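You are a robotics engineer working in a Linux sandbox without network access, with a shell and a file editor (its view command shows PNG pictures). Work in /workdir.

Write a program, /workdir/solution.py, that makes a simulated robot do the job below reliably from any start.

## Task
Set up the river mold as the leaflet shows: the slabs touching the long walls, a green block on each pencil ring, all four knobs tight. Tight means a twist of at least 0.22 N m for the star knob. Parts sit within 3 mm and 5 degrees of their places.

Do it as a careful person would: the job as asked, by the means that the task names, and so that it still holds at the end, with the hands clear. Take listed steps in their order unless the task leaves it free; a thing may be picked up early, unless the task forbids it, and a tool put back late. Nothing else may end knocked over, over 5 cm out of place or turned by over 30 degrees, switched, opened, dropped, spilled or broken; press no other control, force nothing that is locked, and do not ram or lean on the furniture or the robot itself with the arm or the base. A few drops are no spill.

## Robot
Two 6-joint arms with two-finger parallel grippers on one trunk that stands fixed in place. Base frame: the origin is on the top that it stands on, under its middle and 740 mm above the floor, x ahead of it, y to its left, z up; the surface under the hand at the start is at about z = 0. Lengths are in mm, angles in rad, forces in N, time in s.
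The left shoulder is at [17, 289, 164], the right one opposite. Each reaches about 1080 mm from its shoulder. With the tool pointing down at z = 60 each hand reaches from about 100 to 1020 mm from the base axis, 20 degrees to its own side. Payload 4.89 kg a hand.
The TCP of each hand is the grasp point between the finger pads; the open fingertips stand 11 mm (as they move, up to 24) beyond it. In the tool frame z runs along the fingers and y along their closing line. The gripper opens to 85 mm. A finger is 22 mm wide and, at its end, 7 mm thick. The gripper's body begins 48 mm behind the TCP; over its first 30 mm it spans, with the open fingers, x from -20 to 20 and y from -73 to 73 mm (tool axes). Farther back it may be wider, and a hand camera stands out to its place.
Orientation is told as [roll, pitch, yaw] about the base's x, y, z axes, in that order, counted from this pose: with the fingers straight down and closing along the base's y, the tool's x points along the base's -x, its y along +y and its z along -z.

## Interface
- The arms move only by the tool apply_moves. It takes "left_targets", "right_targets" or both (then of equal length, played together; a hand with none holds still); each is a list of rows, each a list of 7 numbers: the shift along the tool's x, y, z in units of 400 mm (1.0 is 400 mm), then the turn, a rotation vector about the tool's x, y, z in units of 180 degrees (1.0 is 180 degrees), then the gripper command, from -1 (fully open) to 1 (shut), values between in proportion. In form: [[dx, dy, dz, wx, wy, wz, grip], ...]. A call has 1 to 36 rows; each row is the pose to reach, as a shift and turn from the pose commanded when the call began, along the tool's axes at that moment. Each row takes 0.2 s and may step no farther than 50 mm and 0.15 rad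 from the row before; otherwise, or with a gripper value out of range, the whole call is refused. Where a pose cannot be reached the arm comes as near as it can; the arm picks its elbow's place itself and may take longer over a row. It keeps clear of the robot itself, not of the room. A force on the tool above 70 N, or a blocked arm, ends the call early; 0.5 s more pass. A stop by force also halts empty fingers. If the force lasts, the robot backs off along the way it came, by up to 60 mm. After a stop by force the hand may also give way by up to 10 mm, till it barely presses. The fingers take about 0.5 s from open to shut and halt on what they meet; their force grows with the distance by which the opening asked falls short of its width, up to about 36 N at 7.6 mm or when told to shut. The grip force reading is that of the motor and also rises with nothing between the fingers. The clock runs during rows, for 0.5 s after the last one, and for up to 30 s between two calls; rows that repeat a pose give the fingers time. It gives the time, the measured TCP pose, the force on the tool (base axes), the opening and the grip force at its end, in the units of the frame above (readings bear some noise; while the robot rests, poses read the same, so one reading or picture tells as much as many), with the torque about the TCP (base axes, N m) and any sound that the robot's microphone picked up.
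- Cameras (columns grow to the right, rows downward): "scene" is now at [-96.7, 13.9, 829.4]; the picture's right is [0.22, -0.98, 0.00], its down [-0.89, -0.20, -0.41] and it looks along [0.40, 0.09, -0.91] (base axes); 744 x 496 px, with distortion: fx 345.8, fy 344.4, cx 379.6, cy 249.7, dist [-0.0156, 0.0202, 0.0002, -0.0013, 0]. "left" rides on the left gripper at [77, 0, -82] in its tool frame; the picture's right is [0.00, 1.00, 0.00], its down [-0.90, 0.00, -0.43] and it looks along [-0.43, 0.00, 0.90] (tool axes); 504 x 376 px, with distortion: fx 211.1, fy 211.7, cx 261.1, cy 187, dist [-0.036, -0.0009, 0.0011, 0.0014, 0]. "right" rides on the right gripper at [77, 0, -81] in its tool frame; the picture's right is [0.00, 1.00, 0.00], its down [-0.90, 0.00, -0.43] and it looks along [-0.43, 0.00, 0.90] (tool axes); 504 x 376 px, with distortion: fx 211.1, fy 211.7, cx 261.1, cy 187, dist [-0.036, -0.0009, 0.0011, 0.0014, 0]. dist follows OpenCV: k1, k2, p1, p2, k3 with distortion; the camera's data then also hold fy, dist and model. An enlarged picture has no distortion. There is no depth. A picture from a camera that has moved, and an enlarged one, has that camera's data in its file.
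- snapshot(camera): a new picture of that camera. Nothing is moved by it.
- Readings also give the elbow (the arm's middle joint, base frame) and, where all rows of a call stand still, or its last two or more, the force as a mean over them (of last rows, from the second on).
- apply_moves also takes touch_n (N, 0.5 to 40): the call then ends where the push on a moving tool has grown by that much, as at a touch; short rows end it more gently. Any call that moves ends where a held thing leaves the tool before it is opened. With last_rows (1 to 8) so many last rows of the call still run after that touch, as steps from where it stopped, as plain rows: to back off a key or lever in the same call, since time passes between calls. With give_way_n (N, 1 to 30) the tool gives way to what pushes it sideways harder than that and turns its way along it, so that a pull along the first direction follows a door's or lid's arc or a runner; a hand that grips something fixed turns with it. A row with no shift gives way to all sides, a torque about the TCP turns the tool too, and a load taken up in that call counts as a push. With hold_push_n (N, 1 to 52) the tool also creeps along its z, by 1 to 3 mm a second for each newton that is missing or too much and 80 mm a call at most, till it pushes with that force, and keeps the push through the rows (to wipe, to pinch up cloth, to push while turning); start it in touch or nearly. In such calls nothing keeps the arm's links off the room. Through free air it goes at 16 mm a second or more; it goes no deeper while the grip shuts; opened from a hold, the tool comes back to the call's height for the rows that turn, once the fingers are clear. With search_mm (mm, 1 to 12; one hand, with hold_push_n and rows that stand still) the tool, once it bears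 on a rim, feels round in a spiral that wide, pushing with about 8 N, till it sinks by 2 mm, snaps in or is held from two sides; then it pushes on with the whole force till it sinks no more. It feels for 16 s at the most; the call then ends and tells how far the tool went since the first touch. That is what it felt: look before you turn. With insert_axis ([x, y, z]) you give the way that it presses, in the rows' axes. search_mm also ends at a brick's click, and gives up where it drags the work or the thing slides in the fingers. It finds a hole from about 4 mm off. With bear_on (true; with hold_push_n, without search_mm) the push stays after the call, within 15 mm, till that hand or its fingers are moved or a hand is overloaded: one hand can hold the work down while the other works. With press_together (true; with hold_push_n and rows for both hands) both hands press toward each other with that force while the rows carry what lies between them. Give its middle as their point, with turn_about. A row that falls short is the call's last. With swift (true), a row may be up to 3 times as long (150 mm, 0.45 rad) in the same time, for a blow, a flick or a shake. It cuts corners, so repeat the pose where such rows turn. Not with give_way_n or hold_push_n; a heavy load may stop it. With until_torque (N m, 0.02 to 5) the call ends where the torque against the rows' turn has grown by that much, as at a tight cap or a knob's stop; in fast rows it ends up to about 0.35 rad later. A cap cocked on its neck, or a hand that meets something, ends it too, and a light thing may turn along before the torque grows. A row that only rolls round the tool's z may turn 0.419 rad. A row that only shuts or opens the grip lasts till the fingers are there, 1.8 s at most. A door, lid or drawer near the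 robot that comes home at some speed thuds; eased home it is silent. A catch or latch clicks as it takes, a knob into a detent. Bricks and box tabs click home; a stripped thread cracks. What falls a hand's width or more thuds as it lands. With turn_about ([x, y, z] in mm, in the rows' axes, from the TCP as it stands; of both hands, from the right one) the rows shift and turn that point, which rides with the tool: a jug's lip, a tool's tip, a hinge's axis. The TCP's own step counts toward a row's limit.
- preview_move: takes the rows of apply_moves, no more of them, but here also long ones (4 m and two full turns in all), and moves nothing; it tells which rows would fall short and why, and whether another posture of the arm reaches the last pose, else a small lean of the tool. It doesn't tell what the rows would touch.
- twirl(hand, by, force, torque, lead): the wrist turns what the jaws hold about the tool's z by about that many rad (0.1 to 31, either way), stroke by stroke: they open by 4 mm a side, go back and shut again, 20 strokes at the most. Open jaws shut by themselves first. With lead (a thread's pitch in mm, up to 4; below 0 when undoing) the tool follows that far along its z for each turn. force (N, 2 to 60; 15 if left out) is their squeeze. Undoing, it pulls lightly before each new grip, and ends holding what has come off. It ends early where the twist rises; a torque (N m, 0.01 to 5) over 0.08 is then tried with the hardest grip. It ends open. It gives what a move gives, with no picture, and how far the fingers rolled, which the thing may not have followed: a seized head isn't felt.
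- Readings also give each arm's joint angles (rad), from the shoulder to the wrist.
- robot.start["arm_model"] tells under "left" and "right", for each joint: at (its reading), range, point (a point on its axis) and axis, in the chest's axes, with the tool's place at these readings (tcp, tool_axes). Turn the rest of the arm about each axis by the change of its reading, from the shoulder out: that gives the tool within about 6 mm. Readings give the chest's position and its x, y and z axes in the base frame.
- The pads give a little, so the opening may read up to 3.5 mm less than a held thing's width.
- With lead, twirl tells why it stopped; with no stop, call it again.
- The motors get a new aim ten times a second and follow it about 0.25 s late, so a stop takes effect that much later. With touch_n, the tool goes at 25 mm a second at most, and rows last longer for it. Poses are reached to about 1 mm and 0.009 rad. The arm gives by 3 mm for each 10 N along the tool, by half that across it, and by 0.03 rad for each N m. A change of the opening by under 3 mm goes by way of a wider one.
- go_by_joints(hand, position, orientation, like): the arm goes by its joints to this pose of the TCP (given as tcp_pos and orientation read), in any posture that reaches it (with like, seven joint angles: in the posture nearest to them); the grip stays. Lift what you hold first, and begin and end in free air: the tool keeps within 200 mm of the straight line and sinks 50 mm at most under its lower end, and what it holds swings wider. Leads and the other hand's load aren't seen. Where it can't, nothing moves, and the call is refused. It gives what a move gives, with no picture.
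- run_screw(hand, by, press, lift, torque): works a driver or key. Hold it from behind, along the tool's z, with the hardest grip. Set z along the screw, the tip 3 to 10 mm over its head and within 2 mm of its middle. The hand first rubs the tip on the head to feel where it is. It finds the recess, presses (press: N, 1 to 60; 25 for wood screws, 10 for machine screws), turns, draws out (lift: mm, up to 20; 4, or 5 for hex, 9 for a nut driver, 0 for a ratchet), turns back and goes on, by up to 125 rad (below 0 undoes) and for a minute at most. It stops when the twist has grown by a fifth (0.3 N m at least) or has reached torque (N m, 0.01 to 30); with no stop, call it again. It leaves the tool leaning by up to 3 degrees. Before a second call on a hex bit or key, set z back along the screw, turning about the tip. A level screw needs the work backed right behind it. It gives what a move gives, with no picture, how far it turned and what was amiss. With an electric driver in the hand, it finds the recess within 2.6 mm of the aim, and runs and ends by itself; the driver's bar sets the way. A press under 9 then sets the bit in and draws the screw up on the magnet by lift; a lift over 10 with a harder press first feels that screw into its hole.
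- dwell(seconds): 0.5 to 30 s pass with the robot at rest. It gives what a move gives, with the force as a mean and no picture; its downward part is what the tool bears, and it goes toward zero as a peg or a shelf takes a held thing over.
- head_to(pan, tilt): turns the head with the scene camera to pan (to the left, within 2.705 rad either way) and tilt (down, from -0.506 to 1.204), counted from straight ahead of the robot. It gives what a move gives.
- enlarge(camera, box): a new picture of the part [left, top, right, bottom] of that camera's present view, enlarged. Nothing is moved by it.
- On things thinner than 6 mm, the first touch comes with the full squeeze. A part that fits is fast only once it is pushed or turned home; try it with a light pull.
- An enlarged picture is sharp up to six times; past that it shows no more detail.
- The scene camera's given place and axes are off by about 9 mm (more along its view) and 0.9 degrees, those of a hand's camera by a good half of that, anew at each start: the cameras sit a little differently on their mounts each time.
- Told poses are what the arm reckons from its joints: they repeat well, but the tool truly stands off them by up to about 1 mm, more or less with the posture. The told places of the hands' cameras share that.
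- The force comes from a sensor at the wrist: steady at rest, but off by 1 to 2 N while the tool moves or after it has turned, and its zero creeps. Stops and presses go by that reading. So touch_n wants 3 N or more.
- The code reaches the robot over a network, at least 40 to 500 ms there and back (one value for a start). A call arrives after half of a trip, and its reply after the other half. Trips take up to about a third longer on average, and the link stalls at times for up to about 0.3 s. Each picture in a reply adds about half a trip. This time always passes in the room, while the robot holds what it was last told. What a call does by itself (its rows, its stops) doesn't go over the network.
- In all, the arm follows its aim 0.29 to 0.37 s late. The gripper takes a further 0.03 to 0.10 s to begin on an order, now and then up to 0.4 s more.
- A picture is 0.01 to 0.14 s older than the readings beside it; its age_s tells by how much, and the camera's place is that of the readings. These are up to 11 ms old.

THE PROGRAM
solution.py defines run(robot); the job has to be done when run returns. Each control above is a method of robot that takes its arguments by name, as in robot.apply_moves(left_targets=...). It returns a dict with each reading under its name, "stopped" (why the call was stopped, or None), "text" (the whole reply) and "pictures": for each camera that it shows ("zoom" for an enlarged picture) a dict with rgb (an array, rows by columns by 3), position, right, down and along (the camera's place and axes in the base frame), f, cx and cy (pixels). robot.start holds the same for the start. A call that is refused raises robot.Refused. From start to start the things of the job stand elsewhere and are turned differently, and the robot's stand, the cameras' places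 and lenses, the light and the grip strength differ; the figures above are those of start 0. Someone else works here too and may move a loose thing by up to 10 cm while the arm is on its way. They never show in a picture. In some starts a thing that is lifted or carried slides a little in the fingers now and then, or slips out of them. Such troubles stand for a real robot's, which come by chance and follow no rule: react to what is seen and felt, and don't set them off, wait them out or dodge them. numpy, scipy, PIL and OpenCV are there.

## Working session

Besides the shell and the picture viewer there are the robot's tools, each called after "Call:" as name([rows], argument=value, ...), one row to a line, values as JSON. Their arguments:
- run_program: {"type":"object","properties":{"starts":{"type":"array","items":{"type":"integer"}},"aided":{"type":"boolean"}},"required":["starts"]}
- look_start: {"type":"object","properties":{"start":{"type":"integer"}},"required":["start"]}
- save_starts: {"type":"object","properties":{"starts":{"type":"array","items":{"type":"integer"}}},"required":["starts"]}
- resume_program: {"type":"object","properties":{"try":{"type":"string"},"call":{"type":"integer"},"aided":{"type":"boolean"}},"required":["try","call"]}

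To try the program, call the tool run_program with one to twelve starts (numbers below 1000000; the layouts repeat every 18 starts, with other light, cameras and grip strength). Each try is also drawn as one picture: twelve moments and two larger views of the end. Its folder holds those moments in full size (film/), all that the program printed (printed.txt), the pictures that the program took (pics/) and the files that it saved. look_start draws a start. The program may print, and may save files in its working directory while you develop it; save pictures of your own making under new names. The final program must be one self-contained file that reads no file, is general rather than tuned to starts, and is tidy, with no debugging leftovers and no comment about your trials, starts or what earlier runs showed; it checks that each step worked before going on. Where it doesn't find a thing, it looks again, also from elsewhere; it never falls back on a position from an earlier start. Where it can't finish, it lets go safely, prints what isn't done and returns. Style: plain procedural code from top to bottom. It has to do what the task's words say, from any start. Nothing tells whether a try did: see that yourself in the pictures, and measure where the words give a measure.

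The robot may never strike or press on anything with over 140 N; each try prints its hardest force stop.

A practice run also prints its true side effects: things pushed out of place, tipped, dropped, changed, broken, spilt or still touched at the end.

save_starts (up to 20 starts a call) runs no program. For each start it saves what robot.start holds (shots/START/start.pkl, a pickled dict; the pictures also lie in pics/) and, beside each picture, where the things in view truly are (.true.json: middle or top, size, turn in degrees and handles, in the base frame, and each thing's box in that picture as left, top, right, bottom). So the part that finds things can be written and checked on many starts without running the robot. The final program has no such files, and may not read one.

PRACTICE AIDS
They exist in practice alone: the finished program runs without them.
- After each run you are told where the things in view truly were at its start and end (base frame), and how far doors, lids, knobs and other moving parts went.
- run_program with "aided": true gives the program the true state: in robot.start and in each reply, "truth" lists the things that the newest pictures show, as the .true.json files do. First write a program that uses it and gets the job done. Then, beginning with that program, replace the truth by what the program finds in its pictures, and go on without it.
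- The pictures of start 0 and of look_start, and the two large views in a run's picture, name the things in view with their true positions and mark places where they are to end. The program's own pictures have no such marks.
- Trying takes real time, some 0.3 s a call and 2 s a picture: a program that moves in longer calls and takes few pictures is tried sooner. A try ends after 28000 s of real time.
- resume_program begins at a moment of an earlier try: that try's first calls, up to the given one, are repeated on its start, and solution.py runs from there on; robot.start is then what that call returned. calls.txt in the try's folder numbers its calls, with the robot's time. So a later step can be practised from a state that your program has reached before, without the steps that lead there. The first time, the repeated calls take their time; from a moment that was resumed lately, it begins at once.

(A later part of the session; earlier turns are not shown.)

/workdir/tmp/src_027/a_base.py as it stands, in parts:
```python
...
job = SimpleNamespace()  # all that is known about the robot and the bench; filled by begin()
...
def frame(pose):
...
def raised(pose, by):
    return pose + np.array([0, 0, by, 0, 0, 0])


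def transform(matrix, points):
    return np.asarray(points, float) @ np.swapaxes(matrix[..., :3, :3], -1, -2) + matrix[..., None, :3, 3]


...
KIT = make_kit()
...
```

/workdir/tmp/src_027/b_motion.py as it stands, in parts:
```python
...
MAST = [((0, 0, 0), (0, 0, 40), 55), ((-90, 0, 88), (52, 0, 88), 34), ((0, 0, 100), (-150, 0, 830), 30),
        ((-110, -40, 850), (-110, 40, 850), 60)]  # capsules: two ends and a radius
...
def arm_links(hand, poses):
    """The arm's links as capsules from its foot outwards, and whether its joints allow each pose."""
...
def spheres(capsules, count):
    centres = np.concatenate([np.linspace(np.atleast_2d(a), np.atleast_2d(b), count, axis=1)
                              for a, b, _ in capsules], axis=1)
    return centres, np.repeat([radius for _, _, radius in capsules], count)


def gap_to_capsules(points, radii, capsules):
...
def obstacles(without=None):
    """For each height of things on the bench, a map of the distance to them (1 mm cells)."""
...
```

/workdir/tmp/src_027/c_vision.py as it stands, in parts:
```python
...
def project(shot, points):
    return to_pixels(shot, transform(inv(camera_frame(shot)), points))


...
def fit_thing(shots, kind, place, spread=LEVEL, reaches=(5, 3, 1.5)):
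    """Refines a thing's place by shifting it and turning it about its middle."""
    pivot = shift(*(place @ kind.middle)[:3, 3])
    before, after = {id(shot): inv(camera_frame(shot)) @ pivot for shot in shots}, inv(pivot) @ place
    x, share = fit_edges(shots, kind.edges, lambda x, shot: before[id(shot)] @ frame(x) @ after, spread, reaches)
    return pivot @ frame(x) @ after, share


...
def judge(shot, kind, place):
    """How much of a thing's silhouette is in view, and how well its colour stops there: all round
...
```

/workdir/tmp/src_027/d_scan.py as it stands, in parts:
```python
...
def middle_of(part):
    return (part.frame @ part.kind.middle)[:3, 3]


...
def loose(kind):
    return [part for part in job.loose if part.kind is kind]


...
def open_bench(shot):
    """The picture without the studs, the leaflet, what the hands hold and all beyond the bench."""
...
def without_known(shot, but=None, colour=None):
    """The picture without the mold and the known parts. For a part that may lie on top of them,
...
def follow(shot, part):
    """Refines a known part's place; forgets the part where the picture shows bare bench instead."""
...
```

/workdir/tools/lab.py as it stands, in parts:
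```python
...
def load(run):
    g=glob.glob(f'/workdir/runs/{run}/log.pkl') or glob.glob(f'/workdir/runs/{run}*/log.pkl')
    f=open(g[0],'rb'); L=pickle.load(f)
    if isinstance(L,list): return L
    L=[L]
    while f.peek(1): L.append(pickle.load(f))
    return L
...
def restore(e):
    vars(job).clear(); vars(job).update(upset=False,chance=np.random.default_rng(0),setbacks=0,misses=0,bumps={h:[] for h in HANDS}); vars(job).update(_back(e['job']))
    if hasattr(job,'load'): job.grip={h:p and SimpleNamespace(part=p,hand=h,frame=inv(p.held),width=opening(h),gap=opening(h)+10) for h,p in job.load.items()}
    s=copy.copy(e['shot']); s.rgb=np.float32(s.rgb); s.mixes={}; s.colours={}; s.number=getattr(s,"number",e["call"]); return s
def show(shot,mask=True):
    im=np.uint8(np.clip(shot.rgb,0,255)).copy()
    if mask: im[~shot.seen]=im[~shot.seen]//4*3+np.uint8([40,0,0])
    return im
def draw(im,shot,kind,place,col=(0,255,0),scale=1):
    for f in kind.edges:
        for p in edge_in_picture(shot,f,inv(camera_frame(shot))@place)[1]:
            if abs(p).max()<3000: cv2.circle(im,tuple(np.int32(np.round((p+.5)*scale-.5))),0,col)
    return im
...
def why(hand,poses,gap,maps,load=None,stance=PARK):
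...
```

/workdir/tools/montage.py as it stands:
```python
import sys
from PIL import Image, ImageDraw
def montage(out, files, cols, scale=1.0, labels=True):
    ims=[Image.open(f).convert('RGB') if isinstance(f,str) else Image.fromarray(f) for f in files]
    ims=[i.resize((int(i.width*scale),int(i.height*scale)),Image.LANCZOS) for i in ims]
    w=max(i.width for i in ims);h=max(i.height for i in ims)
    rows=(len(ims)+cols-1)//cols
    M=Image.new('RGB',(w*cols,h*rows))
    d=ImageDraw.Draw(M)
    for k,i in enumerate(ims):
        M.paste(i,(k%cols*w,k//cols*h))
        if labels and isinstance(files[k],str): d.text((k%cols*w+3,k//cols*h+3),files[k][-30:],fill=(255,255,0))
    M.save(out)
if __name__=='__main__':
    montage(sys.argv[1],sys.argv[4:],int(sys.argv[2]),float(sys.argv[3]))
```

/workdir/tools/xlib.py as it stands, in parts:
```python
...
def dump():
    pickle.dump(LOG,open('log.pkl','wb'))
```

Call:
run_program(starts=[86,87,88,89,90,91,92,93], aided=true)

```text
start 86: the program ran to its end; ended at 1125 s after 539 calls; force stops 0; side effects: none; picture: runs/027_start86/film.png
truly, at the start (base frame, mm): walnut slab middle [370.0, 259.0, 10.0], turned -1.0 degrees; long wall middle [369.0, 426.0, 22.0], turned 0.0 degrees; short wall middle [440.0, -172.0, 22.0], turned -96.0 degrees; clamp bar middle [426.0, -314.0, 7.0], turned -90.0 degrees; walnut slab middle [333.0, 356.0, 10.0], turned -1.0 degrees; long wall middle [367.0, 565.0, 22.0], turned 142.0 degrees; short wall middle [453.0, -240.0, 22.0], turned -112.0 degrees; clamp bar middle [637.0, -378.0, 7.0], turned 7.0 degrees; hold-down block middle [189.0, -41.0, 12.0], turned -63.0 degrees; hold-down block middle [383.0, -425.0, 12.0], turned -45.0 degrees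; hold-down block middle [133.0, -97.0, 12.0], turned 33.0 degrees; hold-down block middle [259.0, -154.0, 12.0], turned -3.0 degrees; star knob middle [155.0, -353.0, 10.0], turned -7.0 degrees; star knob middle [178.0, -195.0, 10.0], turned 177.0 degrees; star knob middle [445.0, -414.0, 10.0], turned 54.0 degrees; star knob middle [261.0, -319.0, 10.0], turned 68.0 degrees
truly, at the end (base frame, mm): walnut slab middle [412.0, 42.0, 28.0], turned -90.0 degrees; long wall middle [454.0, 40.0, 40.0], turned -90.0 degrees; short wall middle [368.0, 177.0, 40.0], turned -90.0 degrees; clamp bar middle [367.0, 111.0, 69.0], turned -90.0 degrees; walnut slab middle [324.0, 39.0, 28.0], turned 90.0 degrees; long wall middle [282.0, 40.0, 40.0], turned 90.0 degrees; short wall middle [368.0, -96.0, 40.0], turned -90.0 degrees; clamp bar middle [367.0, -29.0, 69.0], turned 90.0 degrees; hold-down block middle [314.0, 109.0, 50.0], turned -82.0 degrees; hold-down block middle [314.0, -31.0, 50.0], turned -50.0 degrees; hold-down block middle [422.0, 112.0, 50.0], turned 47.0 degrees; hold-down block middle [420.0, -27.0, 50.0], turned -52.0 degrees; star knob middle [453.0, 110.0, 93.0], turned -89.0 degrees; star knob middle [283.0, -30.0, 93.0], turned 117.0 degrees; star knob middle [283.0, 110.0, 93.0], turned 67.0 degrees; star knob middle [453.0, -30.0, 93.0], turned -62.0 degrees
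truly, parts that move: brown mailer right inner wall turns from 90 (shut) to 0 (open) degrees: 0 at the start, 0 to 0 on the way, 0 at the end
<string>:1: UserWarning: Gimbal lock detected. Setting third angle to zero since it is not possible to uniquely determine all angles.
real 1840 cpu 167 pictures 209 MB 387
The mold is set up.
Setback: the right hand stopped on its way: let go on purpose
Setback: the knob isn't where it was
Setback: the knob isn't where it was
Setback: the knob isn't where it was
Setback: the right hand stopped on its way: let go on purpose
Setback: the right hand stopped on its way: let go on purpose
Setback: the block isn't where it was

start 87: the program ran to its end; ended at 1520 s after 688 calls; force stops 0; side effects: none; picture: runs/027_start87/film.png
truly, at the start (base frame, mm): walnut slab middle [297.0, 317.0, 10.0], turned -180.0 degrees; long wall middle [323.0, 493.0, 22.0], turned 8.0 degrees; short wall middle [532.0, -208.0, 22.0], turned -83.0 degrees; clamp bar middle [514.0, -306.0, 7.0], turned 83.0 degrees; walnut slab middle [275.0, 402.0, 10.0], turned -2.0 degrees; long wall middle [431.0, 584.0, 22.0], turned -168.0 degrees; short wall middle [291.0, -372.0, 22.0], turned 8.0 degrees; clamp bar middle [242.0, -143.0, 7.0], turned -88.0 degrees; hold-down block middle [236.0, 100.0, 12.0], turned 167.0 degrees; hold-down block middle [184.0, -273.0, 12.0], turned 10.0 degrees; hold-down block middle [411.0, -392.0, 12.0], turned -113.0 degrees; hold-down block middle [316.0, -246.0, 12.0], turned 86.0 degrees; star knob middle [257.0, -212.0, 10.0], turned -8.0 degrees; star knob middle [397.0, -181.0, 10.0], turned -34.0 degrees; star knob middle [160.0, 49.0, 10.0], turned -67.0 degrees; star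 knob middle [172.0, -337.0, 10.0], turned 81.0 degrees
truly, at the end (base frame, mm): walnut slab middle [324.0, 89.0, 28.0], turned 90.0 degrees; long wall middle [454.0, 90.0, 40.0], turned -90.0 degrees; short wall middle [369.0, 226.0, 40.0], turned -90.0 degrees; clamp bar middle [368.0, 21.0, 69.0], turned 90.0 degrees; walnut slab middle [412.0, 91.0, 28.0], turned -90.0 degrees; long wall middle [282.0, 90.0, 40.0], turned 90.0 degrees; short wall middle [369.0, -46.0, 40.0], turned 90.0 degrees; clamp bar middle [369.0, 161.0, 69.0], turned -90.0 degrees; hold-down block middle [314.0, 19.0, 50.0], turned 173.0 degrees; hold-down block middle [423.0, 162.0, 50.0], turned -34.0 degrees; hold-down block middle [421.0, 22.0, 50.0], turned -108.0 degrees; hold-down block middle [314.0, 159.0, 50.0], turned 92.0 degrees; star knob middle [453.0, 160.0, 93.0], turned -16.0 degrees; star knob middle [283.0, 160.0, 93.0], turned -37.0 degrees; star knob middle [423.0, -214.0, 18.0], turned 178.0 degrees; star knob middle [283.0, 20.0, 93.0], turned 12.0 degrees
truly, parts that move: brown mailer right inner wall turns from 90 (shut) to 0 (open) degrees: 0 at the start, 0 to 0 on the way, 0 at the end; brown mailer right front ear turns from 90 (shut) to 0 (open) degrees: -0 at the start, -0 to -0 on the way, -0 at the end
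real 2600 cpu 290 pictures 290 MB 596
Not in place: knob
Setback: the knob isn't where it was
Setback: the knob isn't where it was
Setback: the knob isn't where it was
Setback: the knob isn't where it was
Setback: the knob isn't where it was
Setback: the knob isn't where it was
Setback: the knob isn't where it was
Setback: the knob isn't where it was
Setback: the knob isn't where it was
Setback: t

start 88: the program ran to its end; ended at 3486 s after 1538 calls; force stops 0; side effects: none; picture: runs/027_start88/film.png
truly, at the start (base frame, mm): walnut slab middle [331.0, 309.0, 10.0], turned 4.0 degrees; long wall middle [363.0, 475.0, 22.0], turned 4.0 degrees; short wall middle [368.0, -168.0, 22.0], turned -97.0 degrees; clamp bar middle [514.0, -229.0, 7.0], turned -90.0 degrees; walnut slab middle [373.0, 400.0, 10.0], turned 0.0 degrees; long wall middle [337.0, 550.0, 22.0], turned -176.0 degrees; short wall middle [510.0, -274.0, 22.0], turned 88.0 degrees; clamp bar middle [535.0, -378.0, 7.0], turned -99.0 degrees; hold-down block middle [217.0, -293.0, 12.0], turned -139.0 degrees; hold-down block middle [101.0, -214.0, 12.0], turned -18.0 degrees; hold-down block middle [205.0, -33.0, 12.0], turned 111.0 degrees; hold-down block middle [501.0, -14.0, 12.0], turned 115.0 degrees; star knob middle [335.0, -295.0, 10.0], turned 97.0 degrees; star knob middle [313.0, -415.0, 10.0], turned -101.0 degrees; star knob middle [143.0, 34.0, 10.0], turned -109.0 degrees; star knob middle [243.0, -353.0, 10.0], turned 71.0 degrees
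truly, at the end (base frame, mm): walnut slab middle [324.0, 89.0, 28.0], turned 90.0 degrees; long wall middle [282.0, 90.0, 40.0], turned 90.0 degrees; short wall middle [369.0, -46.0, 40.0], turned -90.0 degrees; clamp bar middle [368.0, 160.0, 69.0], turned -90.0 degrees; walnut slab middle [412.0, 92.0, 28.0], turned -90.0 degrees; long wall middle [454.0, 91.0, 40.0], turned -90.0 degrees; short wall middle [368.0, 227.0, 40.0], turned 90.0 degrees; clamp bar middle [369.0, 20.0, 69.0], turned -90.0 degrees; hold-down block middle [421.0, 22.0, 50.0], turned -156.0 degrees; hold-down block middle [422.0, 162.0, 50.0], turned -91.0 degrees; hold-down block middle [314.0, 159.0, 50.0], turned 120.0 degrees; hold-down block middle [315.0, 19.0, 50.0], turned 120.0 degrees; star knob middle [453.0, 160.0, 93.0], turned 13.0 degrees; star knob middle [400.0, -162.0, 18.0], turned 0.0 degrees; star knob middle [283.0, 20.0, 93.0], turned -69.0 degrees; star knob middle [283.0, 160.0, 93.0], turned 15.0 degrees
truly, parts that move: brown mailer right inner wall turns from 90 (shut) to 0 (open) degrees: 0 at the start, 0 to 0 on the way, 0 at the end; brown mailer right wall top turns from 90 (shut) to 0 (open) degrees: 0 at the start, 0 to 0 on the way, 0 at the end
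solution.py:1788: UserWarning: Gimbal lock detected. Setting third angle to zero since it is not possible to uniquely determine all angles.
  print('PICK', DEV.tag, grip.hand, pp(grip.part.frame), 'grip', pp(grip.frame), 'gap', round(grip.gap, 1), 'final', grip.final, 'grooves', round(grip.part.grooves, 2), 'loose', len(job.loose), 't', job.reply['clock'])
real 5761 cpu 1061 pictures 762 MB 477
Not in place: knob
Setback: the knob isn't where it was
Setback: the knob isn't where it was
Setback: the knob isn't where it was
Setback: the knob isn't where it was
Setback: the knob isn't where it was
Setback: the knob isn't where it was
Setback: the knob isn't where it was
Setback: the knob isn't where it was
Setback: the knob isn't where it was
Setback:

start 89: the program ran to its end; ended at 2558 s after 1069 calls; force stops 0; side effects: none; picture: runs/027_start89/film.png
truly, at the start (base frame, mm): walnut slab middle [365.0, 313.0, 10.0], turned 2.0 degrees; long wall middle [462.0, 480.0, 22.0], turned -8.0 degrees; short wall middle [458.0, -392.0, 22.0], turned 72.0 degrees; clamp bar middle [484.0, -210.0, 7.0], turned -110.0 degrees; walnut slab middle [314.0, 402.0, 10.0], turned 0.0 degrees; long wall middle [513.0, 582.0, 22.0], turned -15.0 degrees; short wall middle [186.0, -124.0, 22.0], turned -1.0 degrees; clamp bar middle [487.0, -312.0, 7.0], turned 80.0 degrees; hold-down block middle [234.0, 7.0, 12.0], turned -169.0 degrees; hold-down block middle [176.0, 127.0, 12.0], turned -17.0 degrees; hold-down block middle [110.0, -245.0, 12.0], turned 9.0 degrees; hold-down block middle [149.0, 72.0, 12.0], turned -79.0 degrees; star knob middle [263.0, -198.0, 10.0], turned -172.0 degrees; star knob middle [408.0, -120.0, 10.0], turned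 53.0 degrees; star knob middle [542.0, -98.0, 10.0], turned 8.0 degrees; star knob middle [210.0, -312.0, 10.0], turned -126.0 degrees
truly, at the end (base frame, mm): walnut slab middle [324.0, 89.0, 28.0], turned 90.0 degrees; long wall middle [454.0, 90.0, 40.0], turned -90.0 degrees; short wall middle [368.0, 226.0, 40.0], turned 90.0 degrees; clamp bar middle [368.0, 20.0, 69.0], turned -90.0 degrees; walnut slab middle [412.0, 92.0, 28.0], turned -90.0 degrees; long wall middle [282.0, 90.0, 40.0], turned 90.0 degrees; short wall middle [369.0, -46.0, 40.0], turned 90.0 degrees; clamp bar middle [369.0, 160.0, 69.0], turned 90.0 degrees; hold-down block middle [315.0, 19.0, 50.0], turned -126.0 degrees; hold-down block middle [314.0, 159.0, 50.0], turned -11.0 degrees; hold-down block middle [421.0, 163.0, 50.0], turned -71.0 degrees; hold-down block middle [422.0, 22.0, 50.0], turned -71.0 degrees; star knob middle [283.0, 20.0, 93.0], turned -74.0 degrees; star knob middle [453.0, 20.0, 93.0], turned -66.0 degrees; star knob middle [283.0, 160.0, 93.0], turned -16.0 degrees; star knob middle [453.0, 160.0, 93.0], turned -134.0 degrees
truly, parts that move: brown mailer right front ear turns from 90 (shut) to 0 (open) degrees: -0 at the start, -0 to -0 on the way, -0 at the end; brown mailer right inner wall turns from 90 (shut) to 0 (open) degrees: 0 at the start, 0 to 0 on the way, 0 at the end
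solution.py:1788: UserWarning: Gimbal lock detected. Setting third angle to zero since it is not possible to uniquely determine all angles.
  print('PICK', DEV.tag, grip.hand, pp(grip.part.frame), 'grip', pp(grip.frame), 'gap', round(grip.gap, 1), 'final', grip.final, 'grooves', round(grip.part.grooves, 2), 'loose', len(job.loose), 't', job.reply['clock'])
real 3979 cpu 553 pictures 474 MB 653
The mold is set up.
Setback: the knob isn't where it was
Setback: the knob isn't where it was
Setback: the knob isn't where it was
Setback: the knob isn't where it was
Setback: the knob isn't where it was
Setback: the knob didn't come up with the hand
Setback: the knob isn't where it was
Setback: the knob isn't where it was
Setback: the knob isn't where it was

start 90: the program ran to its end; ended at 2888 s after 1137 calls; force stops 0; side effects: none; picture: runs/027_start90/film.png
truly, at the start (base frame, mm): walnut slab middle [390.0, 302.0, 10.0], turned 173.0 degrees; long wall middle [327.0, 514.0, 22.0], turned 5.0 degrees; short wall middle [519.0, -74.0, 22.0], turned -5.0 degrees; clamp bar middle [428.0, -290.0, 7.0], turned -87.0 degrees; walnut slab middle [404.0, 417.0, 10.0], turned -5.0 degrees; short wall middle [225.0, -88.0, 22.0], turned 178.0 degrees; clamp bar middle [461.0, -228.0, 7.0], turned 94.0 degrees; hold-down block middle [196.0, 98.0, 12.0], turned 43.0 degrees; hold-down block middle [61.0, -174.0, 12.0], turned -98.0 degrees; hold-down block middle [147.0, -72.0, 12.0], turned 17.0 degrees; hold-down block middle [422.0, -126.0, 12.0], turned -45.0 degrees; star knob middle [419.0, -416.0, 10.0], turned -16.0 degrees; star knob middle [254.0, -344.0, 10.0], turned 71.0 degrees; star knob middle [609.0, -326.0, 10.0], turned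 14.0 degrees; star knob middle [285.0, -165.0, 10.0], turned 122.0 degrees; leaflet middle [650.0, 78.0, 133.0], turned -90.0 degrees
truly, at the end (base frame, mm): walnut slab middle [324.0, 89.0, 28.0], turned 90.0 degrees; long wall middle [454.0, 91.0, 40.0], turned -90.0 degrees; short wall middle [368.0, 227.0, 40.0], turned -90.0 degrees; clamp bar middle [368.0, 161.0, 69.0], turned -90.0 degrees; walnut slab middle [412.0, 92.0, 28.0], turned -90.0 degrees; long wall middle [282.0, 90.0, 40.0], turned 90.0 degrees; short wall middle [369.0, -46.0, 40.0], turned 90.0 degrees; clamp bar middle [369.0, 20.0, 69.0], turned 90.0 degrees; hold-down block middle [314.0, 19.0, 50.0], turned 53.0 degrees; hold-down block middle [421.0, 22.0, 50.0], turned -121.0 degrees; hold-down block middle [422.0, 162.0, 50.0], turned 0.0 degrees; hold-down block middle [314.0, 158.0, 50.0], turned -39.0 degrees; star knob middle [453.0, 160.0, 93.0], turned -67.0 degrees; star knob middle [283.0, 20.0, 93.0], turned 39.0 degrees; star knob middle [283.0, 160.0, 93.0], turned 16.0 degrees; star knob middle [453.0, 20.0, 93.0], turned -163.0 degrees
truly, parts that move: brown mailer right inner wall turns from 90 (shut) to 0 (open) degrees: 0 at the start, 0 to 0 on the way, 0 at the end; brown mailer right front ear turns from 90 (shut) to 0 (open) degrees: -0 at the start, -0 to -0 on the way, -0 at the end; brown mailer right wall top turns from 90 (shut) to 0 (open) degrees: 0 at the start, 0 to 0 on the way, 0 at the end
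<string>:1: UserWarning: Gimbal lock detected. Setting third angle to zero since it is not possible to uniquely determine all angles.
solution.py:1788: UserWarning: Gimbal lock detected. Setting third angle to zero since it is not possible to uniquely determine all angles.
  print('PICK', DEV.tag, grip.hand, pp(grip.part.frame), 'grip', pp(grip.frame), 'gap', round(grip.gap, 1), 'final', grip.final, 'grooves', round(grip.part.grooves, 2), 'loose', len(job.loose), 't', job.reply['clock'])
real 4577 cpu 750 pictures 543 MB 467
The mold is set up.
Setback: the knob isn't where it was
Setback: the knob isn't where it was
Setback: the knob isn't where it was
Setback: the knob isn't where it was
Setback: the knob isn't where it was
Setback: the knob isn't where it was
Setback: the knob isn't where it was
Setback: the knob isn't where it was
Setback: the knob isn't where it was
Setback:

start 91: the program ran to its end; ended at 1038 s after 360 calls; force stops 0; side effects: none; picture: runs/027_start91/film.png
truly, at the start (base frame, mm): walnut slab middle [392.0, 317.0, 10.0], turned 180.0 degrees; long wall middle [378.0, 582.0, 22.0], turned -171.0 degrees; short wall middle [366.0, -126.0, 22.0], turned -73.0 degrees; clamp bar middle [431.0, -441.0, 7.0], turned -86.0 degrees; walnut slab middle [336.0, 419.0, 10.0], turned -4.0 degrees; long wall middle [517.0, 507.0, 22.0], turned 173.0 degrees; short wall middle [202.0, -66.0, 22.0], turned -33.0 degrees; clamp bar middle [508.0, -351.0, 7.0], turned -111.0 degrees; hold-down block middle [279.0, -225.0, 12.0], turned -48.0 degrees; hold-down block middle [489.0, -176.0, 12.0], turned -33.0 degrees; hold-down block middle [222.0, 178.0, 12.0], turned -109.0 degrees; hold-down block middle [424.0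, -194.0, 12.0], turned -179.0 degrees; star knob middle [84.0, -122.0, 10.0], turned -38.0 degrees; star knob middle [178.0, -272.0, 10.0], turned -122.0 degrees; star knob middle [289.0, -359.0, 10.0], turned -89.0 degrees; star knob middle [564.0, -182.0, 10.0], turned 22.0 degrees
truly, at the end (base frame, mm): walnut slab middle [412.0, 91.0, 28.0], turned -90.0 degrees; long wall middle [282.0, 90.0, 40.0], turned 90.0 degrees; short wall middle [369.0, 227.0, 40.0], turned -90.0 degrees; clamp bar middle [431.0, -441.0, 7.0], turned -86.0 degrees; walnut slab middle [324.0, 89.0, 28.0], turned 90.0 degrees; long wall middle [454.0, 90.0, 40.0], turned -90.0 degrees; short wall middle [368.0, -46.0, 40.0], turned -90.0 degrees; clamp bar middle [508.0, -351.0, 7.0], turned -111.0 degrees; hold-down block middle [422.0, 22.0, 50.0], turned -36.0 degrees; hold-down block middle [314.0, 159.0, 50.0], turned -22.0 degrees; hold-down block middle [203.0, 177.0, 12.0], turned 92.0 degrees; hold-down block middle [315.0, 19.0, 50.0], turned 142.0 degrees; star knob middle [84.0, -122.0, 10.0], turned -38.0 degrees; star knob middle [178.0, -272.0, 10.0], turned -122.0 degrees; star knob middle [289.0, -359.0, 10.0], turned -89.0 degrees; star knob middle [564.0, -182.0, 10.0], turned 22.0 degrees
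real 2217 cpu 572 pictures 122 MB 378
Not in place: block, bar, bar, knob, knob, knob, knob
Setback: no way for the right hand to [ 393. -218.   59.]
Setback: no way for the right hand to [367.  63. 248.]
Setback: no way for the right hand to [341.  91. 248.]
Setback: no way for the right hand to [367. 119. 248.]
Setback: no way for the right hand to [ 411. -201.   59.]
Setback: no way for the rig

start 92: the program ran to its end; ended at 1525 s after 659 calls; force stops 0; side effects: none; picture: runs/027_start92/film.png
truly, at the start (base frame, mm): walnut slab middle [159.0, 273.0, 10.0], turned 17.0 degrees; long wall middle [425.0, 615.0, 22.0], turned 172.0 degrees; short wall middle [386.0, -98.0, 22.0], turned 79.0 degrees; clamp bar middle [552.0, -253.0, 7.0], turned -76.0 degrees; walnut slab middle [362.0, 393.0, 10.0], turned -1.0 degrees; long wall middle [514.0, 469.0, 22.0], turned 4.0 degrees; short wall middle [345.0, -186.0, 22.0], turned -103.0 degrees; clamp bar middle [348.0, -332.0, 7.0], turned -87.0 degrees; hold-down block middle [195.0, -25.0, 12.0], turned 63.0 degrees; hold-down block middle [231.0, 32.0, 12.0], turned 47.0 degrees; hold-down block middle [226.0, 93.0, 12.0], turned -164.0 degrees; hold-down block middle [492.0, -377.0, 12.0], turned -171.0 degrees; star knob middle [181.0, -94.0, 10.0], turned -148.0 degrees; star knob middle [398.0, -437.0, 10.0], turned 106.0 degrees; star knob middle [305.0, -262.0, 10.0], turned -56.0 degrees; star knob middle [151.0, -224.0, 10.0], turned -119.0 degrees
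truly, at the end (base frame, mm): walnut slab middle [324.0, 89.0, 28.0], turned 90.0 degrees; long wall middle [282.0, 90.0, 40.0], turned 90.0 degrees; short wall middle [368.0, -46.0, 40.0], turned 90.0 degrees; clamp bar middle [368.0, 21.0, 69.0], turned -90.0 degrees; walnut slab middle [412.0, 92.0, 28.0], turned -90.0 degrees; long wall middle [454.0, 90.0, 40.0], turned -90.0 degrees; short wall middle [369.0, 227.0, 40.0], turned -90.0 degrees; clamp bar middle [369.0, 160.0, 69.0], turned -90.0 degrees; hold-down block middle [422.0, 162.0, 50.0], turned 57.0 degrees; hold-down block middle [316.0, 19.0, 50.0], turned 44.0 degrees; hold-down block middle [315.0, 159.0, 50.0], turned -168.0 degrees; hold-down block middle [423.0, 22.0, 50.0], turned -161.0 degrees; star knob middle [283.0, 160.0, 93.0], turned 168.0 degrees; star knob middle [453.0, 160.0, 93.0], turned 15.0 degrees; star knob middle [337.0, -162.0, 10.0], turned -45.0 degrees; star knob middle [452.0, -176.0, 18.0], turned -158.0 degrees
truly, parts that move: brown mailer right front ear turns from 90 (shut) to 0 (open) degrees: -0 at the start, -0 to -0 on the way, -0 at the end; brown mailer right inner wall turns from 90 (shut) to 0 (open) degrees: 0 at the start, 0 to 0 on the way, 0 at the end
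solution.py:1788: UserWarning: Gimbal lock detected. Setting third angle to zero since it is not possible to uniquely determine all angles.
  print('PICK', DEV.tag, grip.hand, pp(grip.part.frame), 'grip', pp(grip.frame), 'gap', round(grip.gap, 1), 'final', grip.final, 'grooves', round(grip.part.grooves, 2), 'loose', len(job.loose), 't', job.reply['clock'])
real 2611 cpu 349 pictures 288 MB 579
Not in place: knob, knob
Setback: the knob isn't where it was
Setback: the knob isn't where it was
Setback: the knob isn't where it was
Setback: the knob isn't where it was
Setback: the knob isn't where it was
Setback: the knob isn't where it was
Setback: the knob isn't where it was
Setback: the knob isn't where it was
Setback: the knob isn't where it was
Setb

start 93: the program ran to its end; ended at 765 s after 345 calls; force stops 0; side effects: none; picture: runs/027_start93/film.png
truly, at the start (base frame, mm): walnut slab middle [373.0, 310.0, 10.0], turned 0.0 degrees; long wall middle [457.0, 506.0, 22.0], turned 9.0 degrees; short wall middle [436.0, -133.0, 22.0], turned -86.0 degrees; clamp bar middle [471.0, -272.0, 7.0], turned -87.0 degrees; walnut slab middle [327.0, 404.0, 10.0], turned -172.0 degrees; long wall middle [380.0, 580.0, 22.0], turned -2.0 degrees; short wall middle [461.0, -203.0, 22.0], turned -104.0 degrees; clamp bar middle [178.0, -315.0, 7.0], turned 84.0 degrees; hold-down block middle [249.0, -413.0, 12.0], turned 163.0 degrees; hold-down block middle [499.0, 38.0, 12.0], turned -69.0 degrees; hold-down block middle [113.0, -142.0, 12.0], turned -19.0 degrees; hold-down block middle [223.0, -118.0, 12.0], turned -67.0 degrees; star knob middle [401.0, -407.0, 10.0], turned 149.0 degrees; star knob middle [328.0, -222.0, 10.0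], turned -169.0 degrees; star knob middle [579.0, -338.0, 10.0], turned 78.0 degrees; star knob middle [165.0, -56.0, 10.0], turned 44.0 degrees
truly, at the end (base frame, mm): walnut slab middle [412.0, 92.0, 28.0], turned -90.0 degrees; long wall middle [282.0, 90.0, 40.0], turned 90.0 degrees; short wall middle [369.0, 227.0, 40.0], turned -90.0 degrees; clamp bar middle [369.0, 160.0, 69.0], turned -90.0 degrees; walnut slab middle [324.0, 89.0, 28.0], turned 90.0 degrees; long wall middle [454.0, 90.0, 40.0], turned -90.0 degrees; short wall middle [369.0, -46.0, 40.0], turned -90.0 degrees; clamp bar middle [368.0, 20.0, 69.0], turned 90.0 degrees; hold-down block middle [422.0, 163.0, 50.0], turned 134.0 degrees; hold-down block middle [314.0, 160.0, 50.0], turned -62.0 degrees; hold-down block middle [421.0, 22.0, 50.0], turned -1.0 degrees; hold-down block middle [314.0, 19.0, 50.0], turned -52.0 degrees; star knob middle [453.0, 20.0, 93.0], turned 66.0 degrees; star knob middle [283.0, 160.0, 93.0], turned -167.0 degrees; star knob middle [283.0, 20.0, 93.0], turned 89.0 degrees; star knob middle [453.0, 160.0, 93.0], turned 38.0 degrees
real 1217 cpu 58 pictures 126 MB 270
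The mold is set up.
Setback: the right hand stopped on its way: let go on purpose
```

```bash
cd /workdir; cat >> tools/lab.py <<'EOF'
def stream(run):
    f=open(glob.glob(f'/workdir/runs/{run}/log.pkl')[0],'rb'); k=0
    while f.peek(1):
        yield k,pickle.load(f); k+=1
import warnings; warnings.simplefilter('ignore')
EOF
grep -B14 -A12 -m1 'no way' runs/027_start91/log.txt | sed 's/  */ /g; s/ T \[[^]]*\]//' | cut -c1-170; tail -12 runs/027_start91/log.txt | sed 's/  */ /g; s/ T \[[^]]*\]//' | cut -c1-170;  grep -B7 -A7 -m3 "knob isn't" runs/027_start87/log.txt | tail -16 | sed 's/  */ /g; s/ T \[[^]]*\]//' | cut -c1-170
```

```text
 .281 t=543.4 r pick_up>set_gap [203.4 176.9 28.7 0. 8.5 -15.3] F [-0.2, 0.4, -0.3] w 30.0 
 .282 look#107 right pick_up>pick_up [ 0.7 0.7 -0.5 0.05 -0.19 0.03]
 .283 t=545.1 r pick_up>pick_up [205.1 175.6 58.9 0. 8.5 -15.3] F [-0.3, -0.1, -0.7] w 30.0 
 [284 t=546.3 r insert>travel [204.8 175.4 68. 0. 8.5 -15.3] F [-0.3, 0.2, -0.9] w 30.0 right hand out of reach, approached as far as the arm can: row 1 (row 1: the arm w
 .285 t=547.8 r insert>travel [204.8 175.3 67.9 0. 8.5 -15.3] F [-0.4, 0.2, -0.8] w 30.0 
 .286 t=548.8 r insert>travel [205.8 175.9 59. 0. 8.5 -15.3] F [-0.4, 0.4, -0.2] w 30.0 
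INSERT ? NameError("name 'height' is not defined")
Setback: the right hand stopped on its way: out of reach
 [287 t=550.3 r free_hands>get_clear [205.2 175.9 67.1 0. 8.5 -15.3] F [-0.2, 0.3, -0.4] w 30.0 right hand out of reach, approached as far as the arm can: row 3 (row 3: t
 .288 t=551.8 r free_hands>get_clear [205.5 175.9 67. 0. 8.5 -15.3] F [0.1, 0.0, -0.4] w 30.0 
 [289 t=552.8 r free_hands>get_clear [205.5 175.9 67. 0. 8.5 -15.3] F [-0.1, 0.1, 0.0] w 30.0 right hand out of reach, approached as far as the arm can: row 1 (row 1: the
 .290 t=554.4 r free_hands>get_clear [205.5 175.9 67. 0. 8.5 -15.3] F [0.1, 0.3, -0.1] w 30.0 
 .291 look#108 scene free_hands>put_down 
PUT_DOWN block [ 408. -254. 0. 0. 0. 6.12] [ 410.78 -253.7 28.45 0. 8.4 6.12]
Setback: no way for the right hand to [ 411. -254. 59.]
 [292 t=585.3 r free_hands>get_clear [205.5 175.9 67. 0. 8.5 -15.3] F [0.1, 0.0, -0.2] w 30.0 right hand out of reach, approached as far as the arm can: row 1 (row 1: the
 .293 t=586.9 r free_hands>get_clear [205.5 175.9 67. 0. 8.5 -15.3] F [-0.3, 0.0, -0.1] w 30.0 
 [294 t=587.8 r free_hands>get_clear [205.5 175.9 67. 0. 8.5 -15.3] F [0.0, 0.0, -0.1] w 30.0 right hand out of reach, approached as far as the arm can: row 1 (row 1: the
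 .295 t=589.4 r free_hands>get_clear [205.5 175.9 67. 0. 8.5 -15.3] F [-0.3, 0.1, 0.2] w 30.0 
 .296 look#109 scene free_hands>put_down 
PUT_DOWN block [ 444. -200. 0. 0. 0. 28.46] [ 446.46 -198.67 28.45 0. 8.4 28.46]
Setback: no way for the right hand to [ 446. -199. 59.]
 [297 t=620.4 r free_hands>get_clear [205.5 175.9 67. 0. 8.5 -15.3] F [0.0, 0.1, -0.2] w 30.0 right hand out of reach, approached as far as the arm can: row 1 (row 1: the
 .298 t=622.0 r free_hands>get_clear [205.5 175.9 67. 0. 8.5 -15.3] F [0.0, 0.0, -0.1] w 30.0 
 [299 t=623.0 r free_hands>get_clear [205.5 175.9 67. 0. 8.5 -15.3] F [0.1, -0.3, -0.1] w 30.0 right hand out of reach, approached as far as the arm can: row 1 (row 1: th
 .300 t=624.5 r free_hands>get_clear [205.5 175.9 67. 0. 8.5 -15.3] F [0.0, 0.1, -0.3] w 30.0 
 .301 look#110 scene free_hands>put_down 
 .353 t=994.0 r free_hands>get_clear [205.5 175.9 67. 0. 8.5 -15.3] F [0.1, 0.2, -0.1] w 29.6 
 [354 t=994.9 r free_hands>get_clear [205.5 175.9 67. 0. 8.5 -15.3] F [-0.1, 0.0, -0.2] w 29.6 right hand out of reach, approached as far as the arm can: row 1 (row 1: th
 .355 t=996.5 r free_hands>get_clear [205.5 175.9 67. 0. 8.5 -15.3] F [0.1, -0.1, -0.3] w 29.6 
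 .356 look#121 scene free_hands>put_down 
PUT_DOWN block [ 390. -218. 0. 0. 0. 6.12] [ 392.78 -217.7 28.45 0. 8.4 6.12]
Setback: no way for the right hand to [ 393. -218. 59.]
 [357 t=1027.5 r works>leave [205.7 176.5 28.3 0.1 8.5 -15.3] F [0.2, 0.1, 1.6] w 29.6 stopped in row 10 (right hand): TOUCH
 .358 t=1029.1 r let_go>set_gap [205.8 176.5 28.2 -0.2 8.9 -15.4] F [-0.1, -0.3, 0.0] w 35.6 
 .359 t=1033.5 r leave>get_clear [214.5 173.5 100.1 -0.2 8.9 -15.4] F [-0.1, 0.1, -0.6] w 35.6 
 .360 t=1037.9 r park>travel [ 478.4 -321.1 298.2 -0.1 0.2 -0.2] F [0.9, 0.5, -0.4] w 35.6 
Not in place: block, bar, bar, knob, knob, knob, knob
real 2217 cpu 572 pictures 122 MB 378
--
 .485 look#189 right examine>view [ 0.22 0.11 0.11 -0.11 -0.04 -0.01]
EXAMINE knob 1.51 [ 427.26 -197.82 17.25 -90. 77.14 21.32]
 .486 t=975.3 r works>travel [ 423.9 -191. 133.5 -0.3 0. 111.9] F [-0.7, -0.2, -3.1] w 84.7 
 .487 look#190 right fetch>view [ 0.18 -0.43 0.41 -0.3 -0.05 0.52]
PICK knob right [ 429.93 -206.59 17.25 -90. 77.14 24.23] grip [ -12.98 -2.96 12.35 -180. -54.48 -167.14] gap 47.0 final False grooves 0.0 loose 1 t 975.3
 .488 t=978.2 r pick_up>travel [ 428.2 -205.6 58.2 0.1 -35.5 113.8] F [1.0, 1.1, -0.3] w 46.9 
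 .489 look#191 right pick_up>pick_up [-0.29 -0.36 0.43 0.06 -0.03 -0.45]
Setback: the knob isn't where it was
 .490 t=982.1 r free_hands>get_clear [ 437.1 -224.3 99.9 0.1 -35.5 113.8] F [-0.2, 0.5, -0.5] w 46.9 
 .491 look#192 left search>search [ 0.54 0.26 0.44 -0.05 -0.1 0.17]
 .492 look#193 right search>search [ 0.14 0.81 -0.22 -0. 0.01 -0.01]
 .493 look#194 scene search>search 
 .494 t=997.6 r works>travel [ 425.2 -197.1 151.9 -0.4 -4.6 -19.5] F [3.2, -3.7, 0.6] w 84.7 
 .495 t=999.7 r works>travel [ 424.2 -194.4 159.6 -0.2 0. -38.7] F [3.5, -3.5, 1.4] w 84.7 
 .496 look#195 right examine>view [-0.19 -0.45 -0.55 -0.17 0. -0.07]
```

```bash
cd /workdir && grep -m2 'out of reach, appr' runs/027_start91/log.txt | sed 's/  */ /g' | cut -c130-420; grep -B32 -m1 'out of reach, appr' runs/027_start91/log.txt | grep -v 'look#' | sed 's/  */ /g; s/ T \[[^]]*\]//' | cut -c1-140; grep -h -o 'the arm would [a-z '"'"']*' runs/0*/log.txt | sort | uniq -c; grep -c 'would meet' runs/0*/log.txt | grep -v ':0'; cat > tmp/i5.py <<'EOF'
from lab import *
for k,e in stream('027_start91'):
    if k==108: break
restore(e); print(job.base, job.reply['right_joint angles'], job.reply['right_elbow'], job.aim['left'])
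p=job.aim['right']; P=np.array([raised(p,z) for z in (-38,-10,0,10,30,60,100)])
print(why('right',P,30,obstacles()))
L,_=arm_links('right',p[None])
for l in L: print(l[0][0].round(),l[1][0].round(),l[2], [round(float(gap_to_capsules(*spheres([l],30),[m])[0])) for m in MAST])
EOF
./py tmp/i5.py
```

```text
 reach, approached as far as the arm can: row 1 (row 1: the arm would meet the other arm; short by 21.0 mm and 0.0 rad)
out of reach, approached as far as the arm can: row 3 (row 3: the arm would meet the other arm; short by 4.0 mm and 0.0 rad)
 .257 t=491.8 l pick_up>travel [186.1 227.4 58. -0.3 8.6 -26.4] F [0.8, 1.2, -2.2] w 39.6 
 .259 t=494.6 l pick_up>pick_up [185. 228.9 28.4 -0.1 8.9 -29.3] F [-0.5, 0.1, 0.6] w 39.6 
 .260 t=496.2 l pick_up>set_gap [185. 228.9 28.3 -0.1 8.9 -29.3] F [-0.3, 0.2, 0.8] w 29.6 
 .262 t=497.7 l pick_up>pick_up [187. 227.5 57.9 -0.1 8.7 -29.3] F [-0.4, -0.3, 0.1] w 29.6 
 .263 t=500.1 l insert>travel [346.4 183.5 117.7 0.3 9.1 -11.1] F [-0.9, -0.6, 1.3] w 38.4 
TIP block 4 [345.96 184.05 119.43 -0. 8.73 -11.02]
 .264 t=501.8 l travel>set_gap [346.5 183.6 117.9 -0.2 8.8 -11.1] F [-1.2, -0.3, 1.6] w 0.0 
INSERT ? NameError("name 'height' is not defined")
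Setback: the left hand stopped on its way: let go on purpose
 .265 t=505.2 l free_hands>get_clear [345.9 184. 169.3 -0.2 8.8 -11.1] F [0.3, 0.4, -1.1] w 0.0 
 .269 t=509.7 l park>travel [398.7 478.7 300. 0.1 0.2 0.1] F [0.2, -0.3, -0.6] w 0.0 
 .270 t=513.9 r works>travel [200.6 132.7 90.3 -0.1 20.1 -90.8] F [-5.0, -0.1, 1.3] w 84.8 
 .272 t=519.2 r works>travel [248.2 176.9 89.4 0.2 20.2 -1.2] F [-0.5, -0.2, 0.2] w 84.8 
 .274 t=526.4 r works>travel [201.6 168.2 100.7 0.1 -17.2 89.2] F [4.7, 0.8, 1.0] w 84.8 
EXAMINE block 2.17 [201.57 175.82 11.98 0. 0. -3.97]
 .276 t=535.8 r works>travel [247.7 173.7 116.7 -0.2 20.3 -3.7] F [-0.3, -0.3, 0.5] w 84.8 
PICK block right [201.73 176.09 -0.04 0. 0. -9.37] grip [ 1.82 -0. 29.02 0. 8.59 0. ] gap 40.0 final True grooves 0.0 loose 7 t 535.8
 .278 t=538.4 r pick_up>travel [205.6 175.8 59.1 0. 8.9 -9.5] F [-0.8, -0.5, 0.9] w 39.6 
 .280 t=541.8 r pick_up>pick_up [203.4 176.9 28.8 0. 8.5 -15.3] F [-0.1, 0.4, -0.6] w 39.6 
 .281 t=543.4 r pick_up>set_gap [203.4 176.9 28.7 0. 8.5 -15.3] F [-0.2, 0.4, -0.3] w 30.0 
 .283 t=545.1 r pick_up>pick_up [205.1 175.6 58.9 0. 8.5 -15.3] F [-0.3, -0.1, -0.7] w 30.0 
 [284 t=546.3 r insert>travel [204.8 175.4 68. 0. 8.5 -15.3] F [-0.3, 0.2, -0.9] w 30.0 right hand out of reach, approached as far as the ar
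     29 the arm would meet the other arm
     16 the arm would meet the robot's body
runs/010_start15/log.txt:5
runs/018_start31/log.txt:2
runs/019_start14/log.txt:2
runs/024_start62/log.txt:6
runs/025_start71/log.txt:1
runs/027_start91/log.txt:29
{'left': array([ 59.9, 419.9, 164. ]), 'right': array([  59.9, -420.1,  164. ])} [1.052, 0.452, 0.0, 1.766, 2.182, 1.426, 1.318] [146.0, -255.0, 546.0] [400. 480. 300.   0.   0.   0.]
[('gother', -1.1), ('gother', -1.4), ('gother', -1.4), ('gother', -1.4), ('gother', 2.3), ('gother', 0.2), ('gother', -3.4)]
[  60. -420.    0.] [  60. -420.  164.] 70 [299, 316, 324, 672]
[  60. -420.  164.] [ -70. -346.  164.] 64 [255, 256, 256, 628]
[ -60. -352.  164.] [  32. -191.  546.] 54 [267, 266, 142, 254]
[   4. -175.  546.] [ 152. -259.  546.] 64 [417, 392, 104, 227]
[ 146. -256.  546.] [301.  16. 310.] 42 [308, 258, 237, 350]
[312.   9. 310.] [191.  79. 310.] 44 [241, 195, 168, 515]
[183.  66. 311.] [240. 166. 306.] 44 [234, 189, 158, 511]
[243. 165. 321.] [225. 170. 197.] 42 [226, 190, 222, 546]
```

```bash
cd /workdir && cat > tmp/i6.py <<'EOF'
from lab import *
C=[]
for r in ('027_start86','027_start87','027_start88','027_start89','027_start90','027_start92','026_start80','026_start79','026_start76'):
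    for k,e in stream(r):
        if (e['by'][-1]=='pick_up' and e['job']['gap'][e['shot'].camera]>0 or e['by'][-2:]==['fetch','view']) and e['tag']=='knob': C.append((r,k,e))
pickle.dump(C,open('tmp/knobpicks.pkl','wb')); print(len(C))
EOF
./py tmp/i6.py; cat > tmp/i7.py <<'EOF'
from lab import *
C=pickle.load(open('tmp/knobpicks.pkl','rb')); ims=[]; R=Counter()
for i,(r,k,e) in enumerate(C):
    s=restore(e); h=s.camera; spot=transform(frame(job.aim[h]),[(0,0,-35 if e['by'][-1]=='pick_up' else -120)])[0]
    p=min(loose(KIT['knob']),key=lambda p:norm(middle_of(p)-spot)); f0=p.frame
    s2=without_known(open_bench(s),p); iv=judge(s2,p.kind,p.frame).in_view
    place,share=fit_thing([s2],p.kind,p.frame); v=judge(s2,p.kind,place)
    follow(open_bench(s),p); key=(e['by'][-1],round(f0[2,2]),int(round(np.degrees(job.aim[h][4])/18)*18) if round(f0[2,2])<1 else 0,'bad' if p.doubted else 'blind' if iv<.3 else 'ok'); R[key]+=1
    if p.doubted and R[key]%8==1 and len(ims)<8:
        print(i,r,k,key,np.round([iv,share,v.lenient],2))
        c=project(s,[middle_of(p)])[0]; im=np.uint8(255*(show(s2)/255)**.6); im=cv2.resize(im,None,fx=2,fy=2); draw(im,s,p.kind,f0,(255,255,0),2); draw(im,s,p.kind,place,(0,255,0),2)
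        ims.append(cv2.warpAffine(im,np.float32([[1,0,150-2*c[0]],[0,1,150-2*c[1]]]),(300,300)))
print(sorted(R.items()))
if ims: montage('tmp/m1.png',ims,4,1)
EOF
./py tmp/i7.py
```

```text
399
10 027_start86 134 ('pick_up', 0, -36, 'bad') [1.   0.38 0.57]
23 027_start86 173 ('pick_up', 0, 54, 'bad') [1.   0.31 0.57]
62 027_start87 233 ('pick_up', 0, -36, 'bad') [1.   0.45 0.61]
89 027_start88 171 ('pick_up', 0, -36, 'bad') [1.   0.4  0.65]
125 027_start88 375 ('pick_up', 0, -36, 'bad') [0.78 0.35 0.54]
141 027_start88 594 ('pick_up', 0, -36, 'bad') [0.78 0.39 0.53]
170 027_start89 163 ('pick_up', 0, -36, 'bad') [0.97 0.43 0.69]
185 027_start89 288 ('view', 0, -18, 'bad') [1.   0.47 0.67]
[(('pick_up', -1, -36, 'ok'), 1), (('pick_up', -1, 54, 'ok'), 41), (('pick_up', 0, -36, 'bad'), 75), (('pick_up', 0, -36, 'ok'), 26), (('pick_up', 0, 0, 'ok'), 6), (('pick_up', 0, 18, 'ok'), 5), (('pick_up', 0, 54, 'bad'), 1), (('pick_up', 0, 54, 'ok'), 4), (('pick_up', 1, 0, 'ok'), 52), (('view', -1, -18, 'ok'), 1), (('view', -1, 0, 'ok'), 34), (('view', -1, 18, 'ok'), 5), (('view', 0, -18, 'bad'), 2), (('view', 0, -18, 'ok'), 12), (('view', 0, 0, 'bad'), 1), (('view', 0, 0, 'ok'), 86), (('view', 0, 18, 'ok'), 5), (('view', 1, 0, 'ok'), 42)]
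```

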